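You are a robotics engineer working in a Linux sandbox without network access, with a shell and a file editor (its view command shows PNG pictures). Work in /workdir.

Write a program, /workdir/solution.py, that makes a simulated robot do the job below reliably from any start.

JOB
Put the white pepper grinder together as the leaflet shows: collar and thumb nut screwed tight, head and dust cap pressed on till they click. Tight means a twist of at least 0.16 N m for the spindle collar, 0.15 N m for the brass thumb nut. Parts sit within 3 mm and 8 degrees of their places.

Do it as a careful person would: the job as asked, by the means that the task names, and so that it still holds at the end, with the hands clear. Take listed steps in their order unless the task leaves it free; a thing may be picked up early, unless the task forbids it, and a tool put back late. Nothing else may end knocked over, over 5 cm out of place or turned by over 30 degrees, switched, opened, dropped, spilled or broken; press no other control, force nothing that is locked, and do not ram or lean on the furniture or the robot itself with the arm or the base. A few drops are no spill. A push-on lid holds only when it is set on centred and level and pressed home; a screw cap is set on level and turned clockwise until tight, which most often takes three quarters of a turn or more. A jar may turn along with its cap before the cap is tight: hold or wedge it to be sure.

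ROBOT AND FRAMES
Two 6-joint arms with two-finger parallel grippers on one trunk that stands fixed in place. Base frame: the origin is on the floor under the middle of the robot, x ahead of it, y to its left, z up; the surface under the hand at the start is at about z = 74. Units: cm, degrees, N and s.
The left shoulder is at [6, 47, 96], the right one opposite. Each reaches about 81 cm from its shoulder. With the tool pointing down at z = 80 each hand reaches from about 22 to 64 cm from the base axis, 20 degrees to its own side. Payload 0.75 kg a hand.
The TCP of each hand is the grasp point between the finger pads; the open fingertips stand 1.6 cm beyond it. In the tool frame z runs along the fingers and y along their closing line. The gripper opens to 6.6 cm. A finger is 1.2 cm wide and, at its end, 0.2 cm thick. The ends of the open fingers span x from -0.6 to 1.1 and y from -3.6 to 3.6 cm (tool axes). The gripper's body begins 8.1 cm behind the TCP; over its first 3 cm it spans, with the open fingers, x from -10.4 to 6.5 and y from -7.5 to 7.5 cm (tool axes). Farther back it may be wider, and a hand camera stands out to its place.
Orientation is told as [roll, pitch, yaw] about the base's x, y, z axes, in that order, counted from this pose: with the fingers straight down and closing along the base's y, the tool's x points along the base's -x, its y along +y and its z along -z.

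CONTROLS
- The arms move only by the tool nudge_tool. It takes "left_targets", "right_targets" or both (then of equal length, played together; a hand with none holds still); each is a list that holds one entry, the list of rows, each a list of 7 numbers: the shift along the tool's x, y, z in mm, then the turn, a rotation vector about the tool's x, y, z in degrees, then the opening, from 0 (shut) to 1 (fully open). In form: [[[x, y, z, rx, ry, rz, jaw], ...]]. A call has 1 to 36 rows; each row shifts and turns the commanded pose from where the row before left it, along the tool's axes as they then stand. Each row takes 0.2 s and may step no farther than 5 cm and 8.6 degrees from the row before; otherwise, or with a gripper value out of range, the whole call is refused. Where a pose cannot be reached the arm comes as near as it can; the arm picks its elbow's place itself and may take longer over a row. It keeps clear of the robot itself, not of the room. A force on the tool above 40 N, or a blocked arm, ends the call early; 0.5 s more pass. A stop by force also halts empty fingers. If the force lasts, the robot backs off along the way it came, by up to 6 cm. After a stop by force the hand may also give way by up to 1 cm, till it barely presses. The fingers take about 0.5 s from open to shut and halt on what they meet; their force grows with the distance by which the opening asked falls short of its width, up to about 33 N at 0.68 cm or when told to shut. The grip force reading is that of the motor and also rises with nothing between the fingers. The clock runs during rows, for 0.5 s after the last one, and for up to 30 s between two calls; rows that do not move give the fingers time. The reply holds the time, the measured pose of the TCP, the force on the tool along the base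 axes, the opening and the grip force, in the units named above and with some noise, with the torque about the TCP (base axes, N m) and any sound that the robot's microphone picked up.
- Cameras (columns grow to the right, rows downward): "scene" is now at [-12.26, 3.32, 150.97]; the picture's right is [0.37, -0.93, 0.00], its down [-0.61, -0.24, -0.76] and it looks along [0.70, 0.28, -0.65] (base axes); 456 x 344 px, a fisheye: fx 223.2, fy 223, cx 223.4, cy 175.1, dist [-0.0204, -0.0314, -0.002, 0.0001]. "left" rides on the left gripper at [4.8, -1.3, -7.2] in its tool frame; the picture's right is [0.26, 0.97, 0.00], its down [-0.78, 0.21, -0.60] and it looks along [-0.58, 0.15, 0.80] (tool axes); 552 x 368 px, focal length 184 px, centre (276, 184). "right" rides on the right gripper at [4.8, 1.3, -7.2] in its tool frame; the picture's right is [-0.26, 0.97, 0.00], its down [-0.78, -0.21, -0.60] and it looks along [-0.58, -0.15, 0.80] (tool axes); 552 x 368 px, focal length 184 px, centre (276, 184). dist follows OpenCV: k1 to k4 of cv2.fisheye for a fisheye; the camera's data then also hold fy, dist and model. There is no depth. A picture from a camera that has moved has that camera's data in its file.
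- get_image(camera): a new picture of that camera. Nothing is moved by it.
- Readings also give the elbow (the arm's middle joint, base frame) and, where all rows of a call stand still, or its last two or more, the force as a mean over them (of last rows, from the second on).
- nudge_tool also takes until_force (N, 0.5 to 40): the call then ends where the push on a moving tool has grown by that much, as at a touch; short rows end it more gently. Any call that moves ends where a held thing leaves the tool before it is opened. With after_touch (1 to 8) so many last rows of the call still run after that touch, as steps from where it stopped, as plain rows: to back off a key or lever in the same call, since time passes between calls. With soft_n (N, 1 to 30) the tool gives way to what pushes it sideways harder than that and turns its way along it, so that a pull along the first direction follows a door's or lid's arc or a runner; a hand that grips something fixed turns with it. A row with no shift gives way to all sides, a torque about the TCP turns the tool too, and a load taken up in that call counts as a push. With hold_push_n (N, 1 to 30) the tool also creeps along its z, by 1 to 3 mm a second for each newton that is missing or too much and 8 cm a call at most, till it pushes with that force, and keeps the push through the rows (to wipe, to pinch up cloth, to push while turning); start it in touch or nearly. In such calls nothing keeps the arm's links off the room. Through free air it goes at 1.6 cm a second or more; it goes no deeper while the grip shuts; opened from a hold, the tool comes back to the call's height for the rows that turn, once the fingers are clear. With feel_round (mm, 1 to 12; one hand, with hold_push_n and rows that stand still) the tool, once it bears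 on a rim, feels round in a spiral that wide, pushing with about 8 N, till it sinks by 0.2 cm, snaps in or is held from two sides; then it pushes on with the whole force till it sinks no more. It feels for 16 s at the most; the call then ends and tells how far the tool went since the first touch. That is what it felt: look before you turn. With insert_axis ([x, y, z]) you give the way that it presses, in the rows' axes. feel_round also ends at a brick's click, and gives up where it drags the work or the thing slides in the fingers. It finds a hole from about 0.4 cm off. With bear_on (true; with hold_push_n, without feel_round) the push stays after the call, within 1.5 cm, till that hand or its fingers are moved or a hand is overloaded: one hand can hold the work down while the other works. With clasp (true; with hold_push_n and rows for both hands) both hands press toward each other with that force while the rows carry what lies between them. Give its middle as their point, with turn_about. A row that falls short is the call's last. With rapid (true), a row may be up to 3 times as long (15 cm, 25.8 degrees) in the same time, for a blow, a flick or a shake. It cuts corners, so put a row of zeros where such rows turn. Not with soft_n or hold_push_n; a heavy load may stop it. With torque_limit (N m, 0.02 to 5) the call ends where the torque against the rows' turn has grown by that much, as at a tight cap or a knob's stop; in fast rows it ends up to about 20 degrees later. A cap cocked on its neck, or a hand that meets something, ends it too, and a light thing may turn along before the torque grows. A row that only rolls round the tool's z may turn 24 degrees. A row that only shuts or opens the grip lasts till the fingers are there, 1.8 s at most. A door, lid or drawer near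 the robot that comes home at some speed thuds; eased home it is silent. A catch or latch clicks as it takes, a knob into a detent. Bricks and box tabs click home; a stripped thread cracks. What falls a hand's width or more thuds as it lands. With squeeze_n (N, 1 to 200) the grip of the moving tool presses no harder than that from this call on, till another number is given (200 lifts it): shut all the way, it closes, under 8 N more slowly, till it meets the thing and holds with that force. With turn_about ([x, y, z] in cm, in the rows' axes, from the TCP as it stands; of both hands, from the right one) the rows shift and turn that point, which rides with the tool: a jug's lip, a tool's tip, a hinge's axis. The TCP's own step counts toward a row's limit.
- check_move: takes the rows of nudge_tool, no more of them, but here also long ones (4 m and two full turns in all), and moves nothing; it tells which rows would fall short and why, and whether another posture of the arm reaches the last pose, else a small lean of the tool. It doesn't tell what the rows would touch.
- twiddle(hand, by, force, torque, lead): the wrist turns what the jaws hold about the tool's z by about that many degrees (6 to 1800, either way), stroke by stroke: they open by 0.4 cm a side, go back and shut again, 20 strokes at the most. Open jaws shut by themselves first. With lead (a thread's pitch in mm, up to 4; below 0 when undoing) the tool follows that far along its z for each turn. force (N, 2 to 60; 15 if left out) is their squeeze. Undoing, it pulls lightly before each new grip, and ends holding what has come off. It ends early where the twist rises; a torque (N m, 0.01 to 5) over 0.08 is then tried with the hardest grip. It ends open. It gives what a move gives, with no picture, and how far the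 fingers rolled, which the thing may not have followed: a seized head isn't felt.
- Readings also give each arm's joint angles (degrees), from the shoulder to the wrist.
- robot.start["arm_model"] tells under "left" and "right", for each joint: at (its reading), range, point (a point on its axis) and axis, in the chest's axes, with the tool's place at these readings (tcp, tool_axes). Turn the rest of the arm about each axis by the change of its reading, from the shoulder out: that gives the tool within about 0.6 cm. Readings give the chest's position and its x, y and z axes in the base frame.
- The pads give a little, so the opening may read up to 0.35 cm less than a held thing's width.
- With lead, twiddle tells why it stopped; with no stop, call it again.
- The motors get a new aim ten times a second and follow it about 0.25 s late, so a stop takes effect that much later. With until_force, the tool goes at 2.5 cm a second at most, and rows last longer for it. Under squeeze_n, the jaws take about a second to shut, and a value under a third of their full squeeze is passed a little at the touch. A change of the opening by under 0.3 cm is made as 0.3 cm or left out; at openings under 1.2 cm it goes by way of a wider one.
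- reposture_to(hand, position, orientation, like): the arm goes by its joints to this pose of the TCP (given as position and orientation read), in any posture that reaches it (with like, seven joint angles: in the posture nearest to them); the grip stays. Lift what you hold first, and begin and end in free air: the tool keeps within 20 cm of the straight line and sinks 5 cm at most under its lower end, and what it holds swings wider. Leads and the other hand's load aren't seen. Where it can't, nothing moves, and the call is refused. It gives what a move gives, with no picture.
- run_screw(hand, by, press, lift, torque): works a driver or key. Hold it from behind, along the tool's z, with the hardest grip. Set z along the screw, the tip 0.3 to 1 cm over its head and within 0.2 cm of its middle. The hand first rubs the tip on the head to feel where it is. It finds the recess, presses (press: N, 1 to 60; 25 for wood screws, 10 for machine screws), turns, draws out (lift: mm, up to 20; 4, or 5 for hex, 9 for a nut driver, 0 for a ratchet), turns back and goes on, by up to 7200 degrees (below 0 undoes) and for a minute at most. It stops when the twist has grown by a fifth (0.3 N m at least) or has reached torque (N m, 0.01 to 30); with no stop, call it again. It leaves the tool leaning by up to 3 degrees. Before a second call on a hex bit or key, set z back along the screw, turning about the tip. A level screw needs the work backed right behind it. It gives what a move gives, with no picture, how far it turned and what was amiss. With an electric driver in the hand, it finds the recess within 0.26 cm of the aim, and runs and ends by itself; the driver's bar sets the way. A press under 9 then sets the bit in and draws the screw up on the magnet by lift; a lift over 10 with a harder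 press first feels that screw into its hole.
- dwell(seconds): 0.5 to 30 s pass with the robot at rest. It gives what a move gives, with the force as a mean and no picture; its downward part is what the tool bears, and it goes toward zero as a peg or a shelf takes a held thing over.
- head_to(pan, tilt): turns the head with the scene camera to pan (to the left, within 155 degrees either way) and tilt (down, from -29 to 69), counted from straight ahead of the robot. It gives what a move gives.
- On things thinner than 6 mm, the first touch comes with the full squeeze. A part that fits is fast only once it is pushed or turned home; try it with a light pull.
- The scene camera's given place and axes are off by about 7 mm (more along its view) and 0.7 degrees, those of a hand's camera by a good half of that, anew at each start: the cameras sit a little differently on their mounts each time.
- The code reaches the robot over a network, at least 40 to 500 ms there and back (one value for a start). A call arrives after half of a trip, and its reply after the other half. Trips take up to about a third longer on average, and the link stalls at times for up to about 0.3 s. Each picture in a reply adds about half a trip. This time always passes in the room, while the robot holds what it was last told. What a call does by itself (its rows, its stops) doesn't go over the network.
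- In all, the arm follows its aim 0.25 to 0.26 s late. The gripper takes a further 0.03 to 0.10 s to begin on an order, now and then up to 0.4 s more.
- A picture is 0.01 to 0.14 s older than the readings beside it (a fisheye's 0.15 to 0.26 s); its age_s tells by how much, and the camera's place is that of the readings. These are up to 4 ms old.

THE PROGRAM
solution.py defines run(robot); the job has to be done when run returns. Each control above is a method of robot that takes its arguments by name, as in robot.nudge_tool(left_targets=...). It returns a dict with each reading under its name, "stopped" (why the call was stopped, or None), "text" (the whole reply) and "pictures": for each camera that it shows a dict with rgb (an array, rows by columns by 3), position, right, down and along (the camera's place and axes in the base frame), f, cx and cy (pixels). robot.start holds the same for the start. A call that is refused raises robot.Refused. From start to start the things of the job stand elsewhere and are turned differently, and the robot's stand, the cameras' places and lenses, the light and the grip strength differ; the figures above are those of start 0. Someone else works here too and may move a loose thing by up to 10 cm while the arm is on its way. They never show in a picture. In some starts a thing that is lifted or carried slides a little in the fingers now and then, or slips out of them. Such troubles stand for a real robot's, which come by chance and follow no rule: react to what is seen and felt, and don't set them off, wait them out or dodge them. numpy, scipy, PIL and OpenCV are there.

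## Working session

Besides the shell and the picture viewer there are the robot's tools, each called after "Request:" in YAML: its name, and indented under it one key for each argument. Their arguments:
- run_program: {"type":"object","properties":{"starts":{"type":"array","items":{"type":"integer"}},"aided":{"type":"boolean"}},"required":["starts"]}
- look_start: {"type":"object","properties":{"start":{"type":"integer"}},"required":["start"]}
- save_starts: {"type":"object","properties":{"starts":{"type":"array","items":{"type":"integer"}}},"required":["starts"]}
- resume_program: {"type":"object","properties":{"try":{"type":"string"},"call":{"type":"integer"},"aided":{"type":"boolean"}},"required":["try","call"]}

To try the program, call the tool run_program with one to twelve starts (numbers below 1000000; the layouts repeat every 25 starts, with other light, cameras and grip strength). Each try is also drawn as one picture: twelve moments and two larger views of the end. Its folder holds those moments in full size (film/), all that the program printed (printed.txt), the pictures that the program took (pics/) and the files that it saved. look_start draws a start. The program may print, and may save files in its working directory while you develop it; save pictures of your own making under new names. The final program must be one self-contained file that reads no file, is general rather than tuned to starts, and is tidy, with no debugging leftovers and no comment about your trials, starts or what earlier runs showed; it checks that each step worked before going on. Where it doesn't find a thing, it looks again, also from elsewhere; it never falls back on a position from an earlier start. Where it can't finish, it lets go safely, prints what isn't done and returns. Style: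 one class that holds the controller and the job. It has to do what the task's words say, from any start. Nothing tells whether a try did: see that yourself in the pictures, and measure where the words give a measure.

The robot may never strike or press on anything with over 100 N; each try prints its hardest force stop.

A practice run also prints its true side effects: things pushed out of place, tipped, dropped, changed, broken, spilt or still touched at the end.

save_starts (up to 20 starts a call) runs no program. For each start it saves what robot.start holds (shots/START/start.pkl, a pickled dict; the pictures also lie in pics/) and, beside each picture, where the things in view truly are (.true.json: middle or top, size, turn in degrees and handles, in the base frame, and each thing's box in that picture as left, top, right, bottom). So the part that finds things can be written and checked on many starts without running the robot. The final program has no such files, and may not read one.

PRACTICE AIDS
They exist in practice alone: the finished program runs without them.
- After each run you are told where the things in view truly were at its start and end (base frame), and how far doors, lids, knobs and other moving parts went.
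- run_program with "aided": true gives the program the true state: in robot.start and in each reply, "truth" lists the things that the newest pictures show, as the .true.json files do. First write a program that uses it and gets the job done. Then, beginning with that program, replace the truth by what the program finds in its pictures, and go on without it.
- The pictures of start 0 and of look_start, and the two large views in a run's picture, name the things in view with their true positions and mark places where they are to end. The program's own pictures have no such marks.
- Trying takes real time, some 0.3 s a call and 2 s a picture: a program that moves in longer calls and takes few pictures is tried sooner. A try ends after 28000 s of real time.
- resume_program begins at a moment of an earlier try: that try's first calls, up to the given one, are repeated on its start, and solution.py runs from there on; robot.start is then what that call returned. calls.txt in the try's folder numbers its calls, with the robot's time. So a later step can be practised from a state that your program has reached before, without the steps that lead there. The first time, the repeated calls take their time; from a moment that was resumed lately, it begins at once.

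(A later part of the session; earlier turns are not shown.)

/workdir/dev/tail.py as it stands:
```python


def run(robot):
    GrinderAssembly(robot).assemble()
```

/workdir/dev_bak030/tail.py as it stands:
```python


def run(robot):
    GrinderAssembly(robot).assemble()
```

View /tmp/m.png

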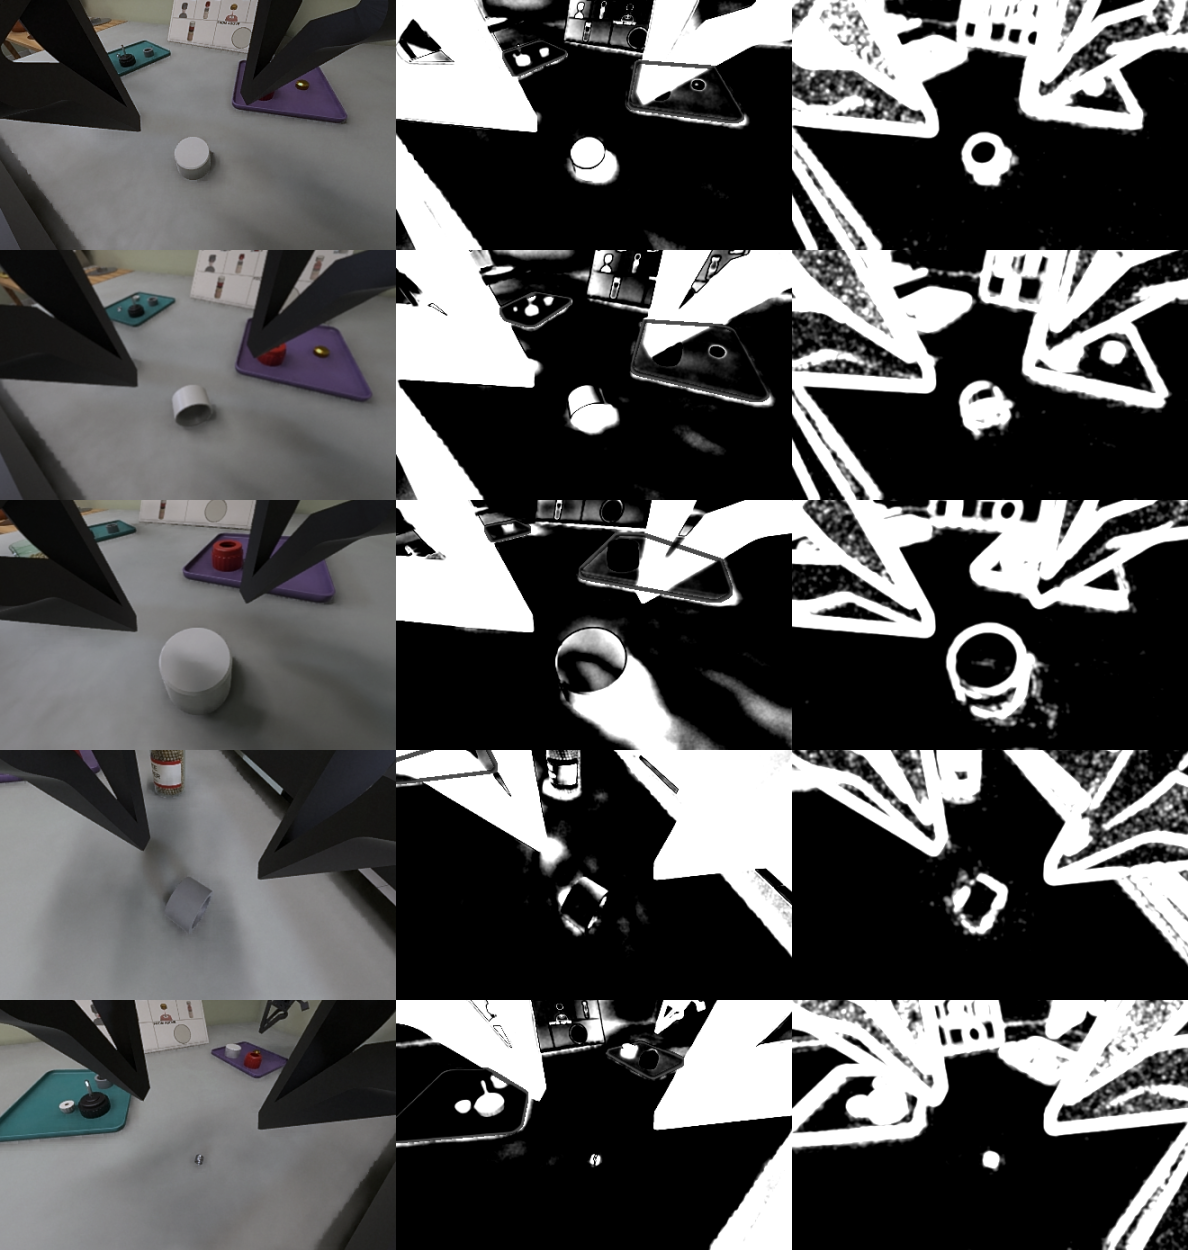

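```bash
cd /workdir; ls dev runs | head -120; wc -l dev/p?.py dev/tail.py; cat dev/p0.py
```

```text
dev:
ba.py
base.py
build.py
core.py
e1.py
e2.py
e3.py
e4.py
e5.py
fing.pkl
fing.py
fing2.py
full.py
gal.py
hook.py
jl.py
ld.py
mont.py
off.py
old
p0.py
p1.py
p2.py
p3.py
p4.py
res.py
slides.py
sn.py
snap.py
sub.py
t1.py
t10.py
t2.py
t3.py
t4.py
t5.py
t6.py
t7.py
t8.py
t9.py
tail.py
tr.py
util.py
vm.py
x1.py
x10.py
x11.py
x12.py
x13.py
x14.py
x16.py
x2.py
x3.py
x31.py
x4.py
x5.py
x6.py
x7.py
x8.py
x9.py
xl.py

runs:
002_start1
003_start0
004_start0
005_start1
006_start1
007_start0
007_start1
007_start2
007_start3
008_start0
008_start2
009_start25
009_start27
009_start29
009_start35
010_start25
010_start27
011_start1
012_start1
013_start1
014_start1
015_start1
016_start1
017_start1
018_start1
019_start1
020_start1
021_start1
022_start1
023_start1
024_start1
025_start50
025_start53
025_start55
025_start56
025_start57
025_start58
025_start59
025_start61
026_start53
027_start53
028_start100
028_start101
028_start102
028_start103
028_start104
028_start105
028_start106
028_start107
028_start108
028_start109
028_start110
028_start111
029_start102
030_start108
030_start109
   66 dev/p0.py
  361 dev/p1.py
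  392 dev/p2.py
  367 dev/p3.py
  325 dev/p4.py
    4 dev/tail.py
 1515 total
# Each part is a body of revolution: its outline (radius, height), the corners of the
# outline that show as rings, and the corners at which a side that shows begins.
SHAPES = {
    "jar": dict(patch=(2.5, 5.5), outline=[(0, 0.42), (2.17, 0.42), (2.24, 7.7), (0, 7.7)], rings=[1, 2], sides=[1], grain=0.13),
    "collar": dict(patch=(2.5, 1.5), outline=[(0, 0), (2.5, 0), (2.51, 1.92), (2.0, 1.98), (2.03, 2.63), (1.12, 2.72), (1.16, 2.97),
                            (0.27, 3.0), (0.27, 6.7), (0, 6.7)], rings=[1, 2, 4, 6, 8], sides=[1, 3, 7]),
    "spring": dict(patch=(0.65, 0.5), outline=[(0.5, 0.02), (0.62, 0.02), (0.62, 0.95), (0.5, 0.95)], rings=[1, 2], sides=[1], grain=0.06),
    "cone": dict(patch=(1.1, 1.0), outline=[(0.43, 0), (0.85, 0), (1.1, 0.75), (1.08, 1.6), (0.31, 1.6), (0.31, 0.5), (0.43, 0.5)], rings=[0, 1, 3, 4], sides=[1, 2]),
    "ring": dict(patch=(1.75, 1.1), outline=[(1.32, 0), (1.75, 0), (1.75, 2.2), (1.32, 2.2)], rings=[0, 1, 2, 3], sides=[1]),
    "head": dict(patch=(2.5, 1.9), outline=[(2.18, 0), (2.48, 0), (2.52, 2.52), (2.27, 2.6), (2.2, 3.55), (1.33, 3.58), (1.33, 3.2), (2.0, 3.2)],
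                 rings=[0, 1, 2, 4, 5], sides=[1, 3]),
    "nut": dict(patch=(1.2, 0.8), outline=[(0.34, 0.03), (1.22, 0.03), (1.23, 1.13), (0.9, 1.52), (0, 1.52), (0, 1.1), (0.34, 1.1)], rings=[0, 1, 2, 3], sides=[1]),
    "cap": dict(patch=(2.6, 1.8), outline=[(2.41, 0), (2.6, 0), (2.6, 3.02), (0, 3.02), (0, 2.85), (2.41, 2.85)], rings=[0, 1, 2, 5], sides=[1]),
}

# The finger on the tool's +y side, with y counted from its inner face.
FINGER_HULL = [(0.92, 0.0, 1.62), (-0.15, -0.03, 1.58), (0.92, 0.2, 1.65), (-0.15, 0.25, 1.6),
               (2.1, 0.53, -3.9), (2.15, 2.9, -3.9), (-2.2, 0.5, -4.0), (-2.2, 3.0, -4.0),
               (2.1, 0.8, -8.0), (2.1, 3.2, -8.0), (-3.0, 0.8, -8.0), (-3.0, 3.2, -8.0)]
FINGER_EDGES = [((0.9, 0.02, 1.55), (-0.067, 0.002, 1.482), 5),
                ((-0.067, 0.002, 1.482), (-2.066, 0.546, -4.0), 20),
                ((0.863, 0.154, 1.6), (1.611, 1.683, -2.0), 14)]

# Boxes that enclose the hand, in tool axes; the fingers' y counts from their inner face.
FINGER_BOXES = [((-0.6, 0, 0), (1.1, 0.9, 1.6)), ((-1.4, 0, -2), (1.8, 1.9, 0)), ((-3, 0, -8.1), (3.8, 3.2, -2))]
BODY_BOXES = [((-3.5, -7.5, -13), (3.8, 7.5, -8.1)), ((-10.4, -2.5, -14), (0, 2.5, -8.1)), ((0, -3.2, -11), (6.5, 3.2, -6.2))]

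# Width at the grip, least height of the fingertips over the part's lowest point, how far
# behind the tips the part's axis crosses the pads, and the height of its waist.
GRIPS = {"jar": (5.0, 4.6, 1.2, 5.0), "collar": (5.0, 0.4, 0.6, 1.0), "spring": (1.3, 0.2, 0.4, 0.5),
         "cone": (2.2, 0.4, 0.6, 1.0), "ring": (3.5, 0.4, 0.6, 1.1), "head": (5.0, 0.5, 0.7, 1.3),
         "nut": (2.4, 0.25, 0.4, 0.6), "cap": (5.2, 0.6, 0.7, 1.5)}
LEANS = (20, 25, 30, 12, 38, 0, 46)
JAR_LEANS = (45, 52, 40, 60, 68, 76)
# Leans for a part that has to be turned over, and the tilts at which a part can lie.
TUMBLE_LEANS = (46, -38, 30, -20, 15, 0)
TILTS = {"jar": (), "collar": (90, 115), "spring": (90,), "cone": (90, 180), "ring": (90,),
         "head": (90, 180), "nut": (90, 180), "cap": (90, 180)}

# Heights of a part's foot over the jar's: where it comes to rest by itself, and where it is home.
HEIGHTS = {"collar": (9.1, 8.28), "spring": (11.35, 11.35), "cone": (12.45, 12.45), "ring": (11.15, 11.15),
           "head": (10.8, 10.28), "nut": (14.58, 13.98), "cap": (13.1, 12.88)}
# Heights of the edges that a part's foot has to pass on its way down.
ENTRIES = {"collar": [9.75], "spring": [15.0], "cone": [15.0], "ring": [15.0],
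           "head": [15.0, 10.95], "nut": [15.0], "cap": [15.55, 13.9]}
# Opening of the fingers that press a snap fit home from above.
SNAP_FITS = {"head": 3.3, "cap": 2.6}
# Degrees of one stroke of the wrist, and of all strokes at the most.
THREADS = {"collar": (140, 1300), "nut": (290, 3400)}
SPINDLE_TOP = 15.0
PAD_MIDDLE = 0.35
FINGERTIP = 1.6
WORK_SPOT = np.array([33.0, 0.0, TABLE])
FREE_SPOTS = [(33, 19), (32, 24), (30, 15), (30, 29), (27, 21), (36, 15)]
ROBOT_FRONT = np.mgrid[17.5:18, -60:60:1.5, 76:85:2].reshape(3, -1).T
PLAN = np.moveaxis(np.mgrid[19:76:0.3, -60:60:0.3], 0, -1)

SEARCH_ORDER = ("head", "nut", "collar", "jar", "ring", "cone", "cap", "spring")
SEARCH_PLACES = [(55, 24), (54, 4), (60, 34), (40, 18), (30, 6), (66, 12), (27, 24), (42, 38), (62, 50), (26, 44)]
LEAST_SCORE = {"jar": 0.16, "spring": 0.22}
LEAST_QUALITY = {"jar": 0.13, "collar": 0.25, "spring": 0.26}
# How far a part on the stack may seem off in height, and tilted.
SLACK = {"spring": (0.7, 18), "cone": (0.35, 8), "ring": (0.35, 6), "head": (0.3, 3.5)}
SLIDE = np.array([0.15, 0.02, 0.15, 0.7, 3.0, 0])
FIRM_TWIST = 0.27
LEAST_TWIST = 0.17
```

```bash
cd /workdir; cat dev/p1.py
```

```text
"""Assembles the pepper grinder: jar, collar, spring, cone, ring, head, nut, cap.

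Units are cm, degrees, N and N m. Frames are 4 x 4 matrices. The arms' readings
are a few degrees off, so one Kalman filter holds the calibration of both arms and
cameras together with the places of all parts; it is fed with the edges that the
hand cameras see.
"""
import cv2
import numpy as np
from scipy.spatial import ConvexHull
from scipy.spatial.transform import Rotation

HANDS = ("left", "right")
SIDE = {"left": 1, "right": -1}
OTHER = {"left": "right", "right": "left"}
JOINTS = [0, 1, 3, 4, 5, 6]
RAD = np.pi / 180
TOOL_DOWN = np.diag([-1.0, 1.0, -1.0])
FULL_OPENING = 6.6
TABLE = 74.0
TRAY_FLOOR = 74.4
TRAY_RIM = 75.4

# Standard deviations of each arm's calibration terms before anything is seen.
CALIBRATION = {
    "base": [0.6, 0.6, 0.6, 0.4, 0.4, 0.4],
    "joint": [0.5, 0.5, 0.5, 2.5, 2.5, 2.5],
    "sag": [0.4, 0.4, 0.6],
    "local": [0.08, 0.08, 0.08, 0.2, 0.2, 0.2],
    "mount": [0.5, 0.5, 0.5, 0.45, 0.45, 0.45],
}
CAMERA_PLACE = np.array([4.83, -1.28, -7.25])
CAMERA_AXES = np.array([[0.2565, 0.9666, 0], [-0.7757, 0.206, -0.5966], [-0.5767, 0.1528, 0.8025]])

# A joint rests at its aim + middle -/+ half, by the way it came.
PLAY_MIDDLE = [0, 1.4, 0.35, 0, 0.1, 0]
PLAY_HALF = [0.12, 1.22, 0.47, 0.15, 0.25, 0.12]
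STIFFNESS = np.array([0.6, 3.0, 2.6, 0.15, 0.45, 0.15])  # N m a degree

#@SHAPES

class Trouble(Exception):
    """A step has not worked."""


def turn(vector):
    """Rotation matrix of a rotation vector in degrees."""
    return cv2.Rodrigues(np.asarray(vector, float) * RAD)[0]


def turn_vector(matrix):
    return Rotation.from_matrix(matrix).as_rotvec(degrees=True)


def frame(position=(0, 0, 0), axes=np.eye(3)):
    matrix = np.eye(4)
    matrix[:3, :3], matrix[:3, 3] = axes, position
    return matrix


def small_motion(six):
    return frame(six[:3], turn(six[3:]))


def inverse(matrix):
    return frame(-matrix[:3, :3].T @ matrix[:3, 3], matrix[:3, :3].T)


def carry(matrix, points):
    return np.asarray(points) @ matrix[:3, :3].T + matrix[:3, 3]


def shifted(matrix, shift):
    return frame(shift) @ matrix


def twists(matrix):
    """World twists of unit shifts along, and turns about, the axes of a frame."""
    axes = matrix[:3, :3]
    moments = np.cross(matrix[:3, 3], axes.T).T
    return np.block([[axes, moments * RAD], [np.zeros((3, 3)), axes * RAD]])


def leaning(position, yaw, lean):
    """Tool frame whose fingers lean from straight down toward the heading yaw."""
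    return frame(position, turn([0, 0, yaw]) @ turn([0, -lean, 0]) @ TOOL_DOWN)


def unit(vectors):
    return vectors / (np.linalg.norm(vectors, axis=-1, keepdims=True) + 1e-9)


def ramp(values, low, high):
    return np.clip((values - low) / (high - low), 0, 1)


def circle(radius, height, count):
    angles = np.linspace(0, 2 * np.pi, count, endpoint=False)
    return np.c_[radius * np.cos(angles), radius * np.sin(angles), np.full(count, height)]


def lowest(name, pose):
    """Height of a part's lowest point."""
    radius, height = np.transpose(SHAPES[name]["outline"])
    return pose[2, 3] + ((height - height.min()) * pose[2, 2] - radius * np.hypot(*pose[:2, 2])).min()


def waist(name, pose):
    return carry(pose, [0, 0, GRIPS[name][3]])


def resting(name, place, tilt=0, yaw=0):
    """Pose of a part that rests on the ground, its waist over a place and its top tilted toward yaw."""
    pose = frame(axes=turn([0, 0, yaw]) @ turn([0, tilt, 0]))
    return shifted(pose, np.subtract(place, [*waist(name, pose)[:2], lowest(name, pose)]))


def yaw_and_lean(tool):
    """Undoes leaning()."""
    yaw = np.arctan2(-tool[0, 1], tool[1, 1]) / RAD
    ahead, _, up = turn([0, 0, -yaw]) @ tool[:3, 2]
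    return yaw, np.arctan2(ahead, -up) / RAD


def project(view, points):
    """Pixels of points in the camera's frame, and which of them lie in the picture."""
    pixels = points[..., :2] / points[..., 2:].clip(0.1) * view["f"] + view["centre"]
    inside = (pixels > 4) & (pixels < np.array(view["rgb"].shape[1::-1]) - 5)
    return pixels, inside.all(-1) & (points[..., 2] > 1)


def sample(image, pixels):
    grid = np.asarray(pixels, np.float32).reshape(len(pixels), -1, 2)
    values = cv2.remap(image, grid, None, cv2.INTER_LINEAR, borderMode=cv2.BORDER_REPLICATE)
    return values.reshape(pixels.shape[:-1] + image.shape[2:])


class GrinderAssembly:
    def __init__(self, robot):
        self.robot = robot
        self.reading = start = robot.start
        self.slots, spread = {}, []
        for key, values in ([((h, k), v) for h in HANDS for k, v in CALIBRATION.items()]
                            + [(name, [0] * 6) for name in SHAPES]):
            self.slots[key] = slice(len(spread), len(spread) + len(values))
            spread += values
        self.state = np.zeros(len(spread))
        self.cov = np.diag(np.square(spread))
        self.model = {h: self.read_model(h) for h in HANDS}
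        self.joints = {h: self.read_joints(h, self.read_pose(h)) for h in HANDS}
        self.aim = {h: self.read_pose(h) for h in HANDS}
        self.opening = {h: start[h + "_grip_width"] for h in HANDS}
        self.play = {h: np.array([PLAY_MIDDLE, PLAY_HALF]) for h in HANDS}
        self.lens, self.camera_bias = {}, {}
        for hand in HANDS:
            mirror = np.array([1, SIDE[hand], 1])
            axes = CAMERA_AXES * mirror * np.array([[SIDE[hand]], [1], [1]])
            self.lens[hand] = frame(CAMERA_PLACE * mirror, Rotation.from_matrix(axes.T).as_matrix())
            self.camera_bias[hand] = (start["pictures"][hand]["position"]
                                      - (self.read_pose(hand) @ self.lens[hand])[:3, 3])
        self.seen_at = dict(self.joints)
        self.parent, self.anchor, self.lost = {}, {}, set()
        self.white, self.rims = {}, np.zeros(PLAN.shape[:2], bool)
        self.finger = ConvexHull(FINGER_HULL).equations
        self.solid = {}
        for name, shape in SHAPES.items():
            corners = [(r if r else -1, z + 0.5) for r, z in shape["outline"]]
            solid = cv2.fillPoly(np.zeros((550, 150), np.uint8), [np.int32(np.round(np.multiply(corners, 50)))], 1)
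            self.solid[name] = cv2.erode(solid, np.ones((3, 3), np.uint8))
        self.sounds, self.done = [], []

    # ------------------------------------------------------------ kinematics

    def read_model(self, hand):
        model = self.reading["arm_model"][hand]
        chest = frame(self.reading["chest position"], np.transpose(self.reading["chest axes"]))
        axes = Rotation.from_matrix(np.transpose(model["tool_axes"])).as_matrix()
        return {"at": np.array(model["at"])[JOINTS],
                "range": np.array(model["range"])[JOINTS],
                "point": carry(chest, model["point"])[JOINTS],
                "axis": unit(np.array(model["axis"])[JOINTS] @ chest[:3, :3].T),
                "tool": chest @ frame(model["tcp"], axes)}

    def read_pose(self, hand):
        axes = Rotation.from_euler("xyz", self.reading[hand + "_orientation"], degrees=True)
        return frame(self.reading[hand + "_position"], axes.as_matrix() @ TOOL_DOWN)

    def read_joints(self, hand, pose):
        """The joint readings, refined with the more finely read pose."""
        return self.joints_for(hand, pose, np.array(self.reading[hand + "_joint angles"])[JOINTS])

    def chain(self, hand, joints, base=np.eye(4)):
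        """Tool frame of the nominal arm and the world twists of its joints."""
        model, link = self.model[hand], base
        axes, points = [], []
        for axis, point, angle in zip(model["axis"], model["point"], joints - model["at"]):
            axes.append(link[:3, :3] @ axis)
            points.append(carry(link, point))
            rotation = turn(axis * angle)
            link = link @ frame(point - rotation @ point, rotation)
        return link @ model["tool"], np.hstack([np.cross(points, axes), axes]).T * RAD

    def joints_for(self, hand, pose, joints):
        """Joint angles near the given ones at which the arm reads this pose."""
        for _ in range(4):
            tool, jacobian = self.chain(hand, joints)
            jacobian[:3] += np.cross(jacobian[3:].T, tool[:3, 3]).T
            jacobian[3:] *= 20
            miss = np.r_[pose[:3, 3] - tool[:3, 3], 20 * RAD * turn_vector(pose[:3, :3] @ tool[:3, :3].T)]
            joints = joints + np.linalg.solve(jacobian.T @ jacobian + 2e-3 * np.eye(6), jacobian.T @ miss)
        return joints

    def term(self, *key):
        return self.state[self.slots[key]]

    def calibrated(self, hand, joints):
        """True tool frame, its twists per joint and its twists per term of the state."""
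        shoulder = frame(self.model[hand]["point"][1])
        base = shoulder @ small_motion(self.term(hand, "base")) @ inverse(shoulder)
        pitches = np.array([joints[1], joints[1] + joints[2] - 90, joints[1] + joints[2] + joints[4] - 90])
        loads = np.array([np.sin(pitches[0] * RAD), np.cos(pitches[1] * RAD), np.cos(pitches[2] * RAD)])
        bent = joints + self.term(hand, "joint")
        bent[[1, 2, 4]] += loads * self.term(hand, "sag")
        tool, per_joint = self.chain(hand, bent, base)
        tool = tool @ small_motion(self.term(hand, "local"))
        per_term = np.zeros((6, len(self.state)))
        per_term[:, self.slots[hand, "base"]] = twists(shoulder)
        per_term[:, self.slots[hand, "joint"]] = per_joint
        per_term[:, self.slots[hand, "sag"]] = per_joint[:, [1, 2, 4]] * loads
        per_term[:, self.slots[hand, "local"]] = twists(tool)
        return tool, per_joint, per_term

    def tool(self, hand):
        return self.calibrated(hand, self.joints[hand])[0]

    def solve(self, hand, pose, joints, offset=np.eye(4)):
        """Joint angles that bring tool @ offset to the pose, or None.

        Near a straight wrist the heading gives way, so that the forearm does not spin.
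        """
        low, high = self.model[hand]["range"].T + [[4], [-4]]
        weights = np.array([1, 1, 1, 20, 20, 2])
        for _ in range(40):
            tool, jacobian, _ = self.calibrated(hand, joints)
            place = tool @ offset
            jacobian[:3] += np.cross(jacobian[3:].T, place[:3, 3]).T
            miss = np.r_[pose[:3, 3] - place[:3, 3], RAD * turn_vector(pose[:3, :3] @ place[:3, :3].T)]
            calm = RAD * np.exp(-(joints[4] / 18) ** 2)
            rows = np.vstack([jacobian * weights[:, None], calm * np.eye(6)[3]])
            miss = np.r_[miss * weights, -calm * joints[3]]
            step = np.linalg.solve(rows.T @ rows + 2e-5 * np.eye(6), rows.T @ miss)
            largest = np.abs(step).max()
            joints = np.clip(joints + step * 15 / max(15, largest), low, high)
            if largest < 0.01:
                break
        return joints if np.abs(miss[:5]).max() < 0.05 else None

    def heading(self, hand, point):
        """Direction from the shoulder to a point."""
        x, y = np.asarray(point)[:2] - self.model[hand]["point"][1][:2]
        return np.arctan2(y, x) / RAD

    # ---------------------------------------------------------------- motion

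    def call(self, control, **arguments):
        self.reading = getattr(self.robot, control)(**arguments)
        for hand in HANDS:
            self.joints[hand] = self.read_joints(hand, self.read_pose(hand))
        self.sounds += [line for line in self.reading["text"].splitlines() if line.startswith("heard")]
        return self.reading

    def send(self, hand, aims, settle=2, **options):
        """Leads the commanded pose through the aims; tells whether it was stopped on the way."""
        rows, jaw = [], float(np.clip(self.opening[hand] / FULL_OPENING, 0, 1))
        for aim in aims:
            step = inverse(self.aim[hand]) @ aim
            vector = turn_vector(step[:3, :3])
            count = int(max(np.linalg.norm(step[:3, 3]) / 4.5, np.linalg.norm(vector) / 8)) + 1
            for i in range(count):
                shift = turn(-vector * i / count) @ step[:3, 3] * 10
                rows.append((np.r_[shift, vector] / count).tolist() + [jaw])
            self.aim[hand] = aim
        rows += [[0, 0, 0, 0, 0, 0, jaw]] * settle
        for first in range(0, len(rows), 36):
            reply = self.call("nudge_tool", **{hand + "_targets": [rows[first:first + 36]]}, **options)
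            if reply["stopped"]:
                self.aim[hand] = self.read_pose(hand)
                break
            if "out of reach" in reply["text"]:
                self.sync(hand)
                break
        self.check_grip(hand)
        return bool(reply["stopped"]) or "out of reach" in reply["text"]

    def reposture(self, hand, pose, joints):
        """Goes by the joints to a commanded pose; tells whether the robot agreed to."""
        angles = Rotation.from_matrix(pose[:3, :3] @ TOOL_DOWN).as_euler("xyz", degrees=True)
        try:
            self.call("reposture_to", hand=hand, position=pose[:3, 3].tolist(), orientation=angles.tolist(),
                      like=np.insert(joints, 2, 0).tolist())
        except self.robot.Refused:
            return False
        self.aim[hand] = self.read_pose(hand) if self.reading["stopped"] else pose
        return True

    def sync(self, hand):
        """Makes the commanded pose the one that is read."""
        self.aim[hand] = self.read_pose(hand)
        self.reposture(hand, self.aim[hand], self.joints[hand])

    def path(self, hand, pose, step, offset):
        """Joint angles along the straight way from here to the pose."""
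        joints = self.joints[hand]
        here = self.tool(hand) @ offset
        shift, vector = pose[:3, 3] - here[:3, 3], turn_vector(pose[:3, :3] @ here[:3, :3].T)
        count = int(max(np.linalg.norm(shift) / step, np.linalg.norm(vector) / 6)) + 1
        path = []
        for share in np.arange(1, count + 1) / count:
            between = frame(here[:3, 3] + share * shift, turn(share * vector) @ here[:3, :3])
            joints = self.solve(hand, between, joints, offset)
            if joints is None:
                raise Trouble(f"the {hand} hand cannot reach {np.round(pose[:3, 3])}")
            path.append(joints)
        return path

    def follow(self, hand, path, learn=True, **options):
        """Follows a joint path, aiming each joint ahead by its play."""
        middle, half = self.play[hand]
        held = self.joints[hand]
        aimed = self.joints_for(hand, self.aim[hand], held)
        aims, travel = [], np.zeros(6)
        for joints in path:
            moves = np.abs(joints - held) > 0.03
            way = np.sign(joints - held)
            travel = np.where(moves, np.where(way * travel > 0, travel, 0) + joints - held, travel)
            aimed = np.where(moves, joints - middle + way * half, aimed)
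            held = np.where(moves, joints, held)
            aims.append(self.chain(hand, aimed)[0])
        stopped = self.send(hand, aims, **options)
        if learn and not stopped:
            miss = np.clip(self.joints[hand] - held, -1, 1) * (travel != 0)
            middle += 0.45 * miss
            half -= 0.04 * miss * np.sign(travel)
        return stopped

    def move(self, hand, pose, step=2.0, within=None, offset=np.eye(4)):
        """Moves tool @ offset straight to the pose through free air, correcting until within reach."""
        for _ in range(4):
            stopped = self.follow(hand, self.path(hand, pose, step, offset))
            miss = np.linalg.norm((self.tool(hand) @ offset - pose)[:3, 3])
            if stopped:
                step = min(step, 0.7)
            elif within is None or miss < within:
                return
        if miss > 1:
            raise Trouble(f"the {hand} hand does not get to {np.round(pose[:3, 3])}")

    def set_opening(self, hand, width, **options):
        self.opening[hand] = width
        self.send(hand, [], settle=3, **options)
        return self.reading[hand + "_grip_width"]
```

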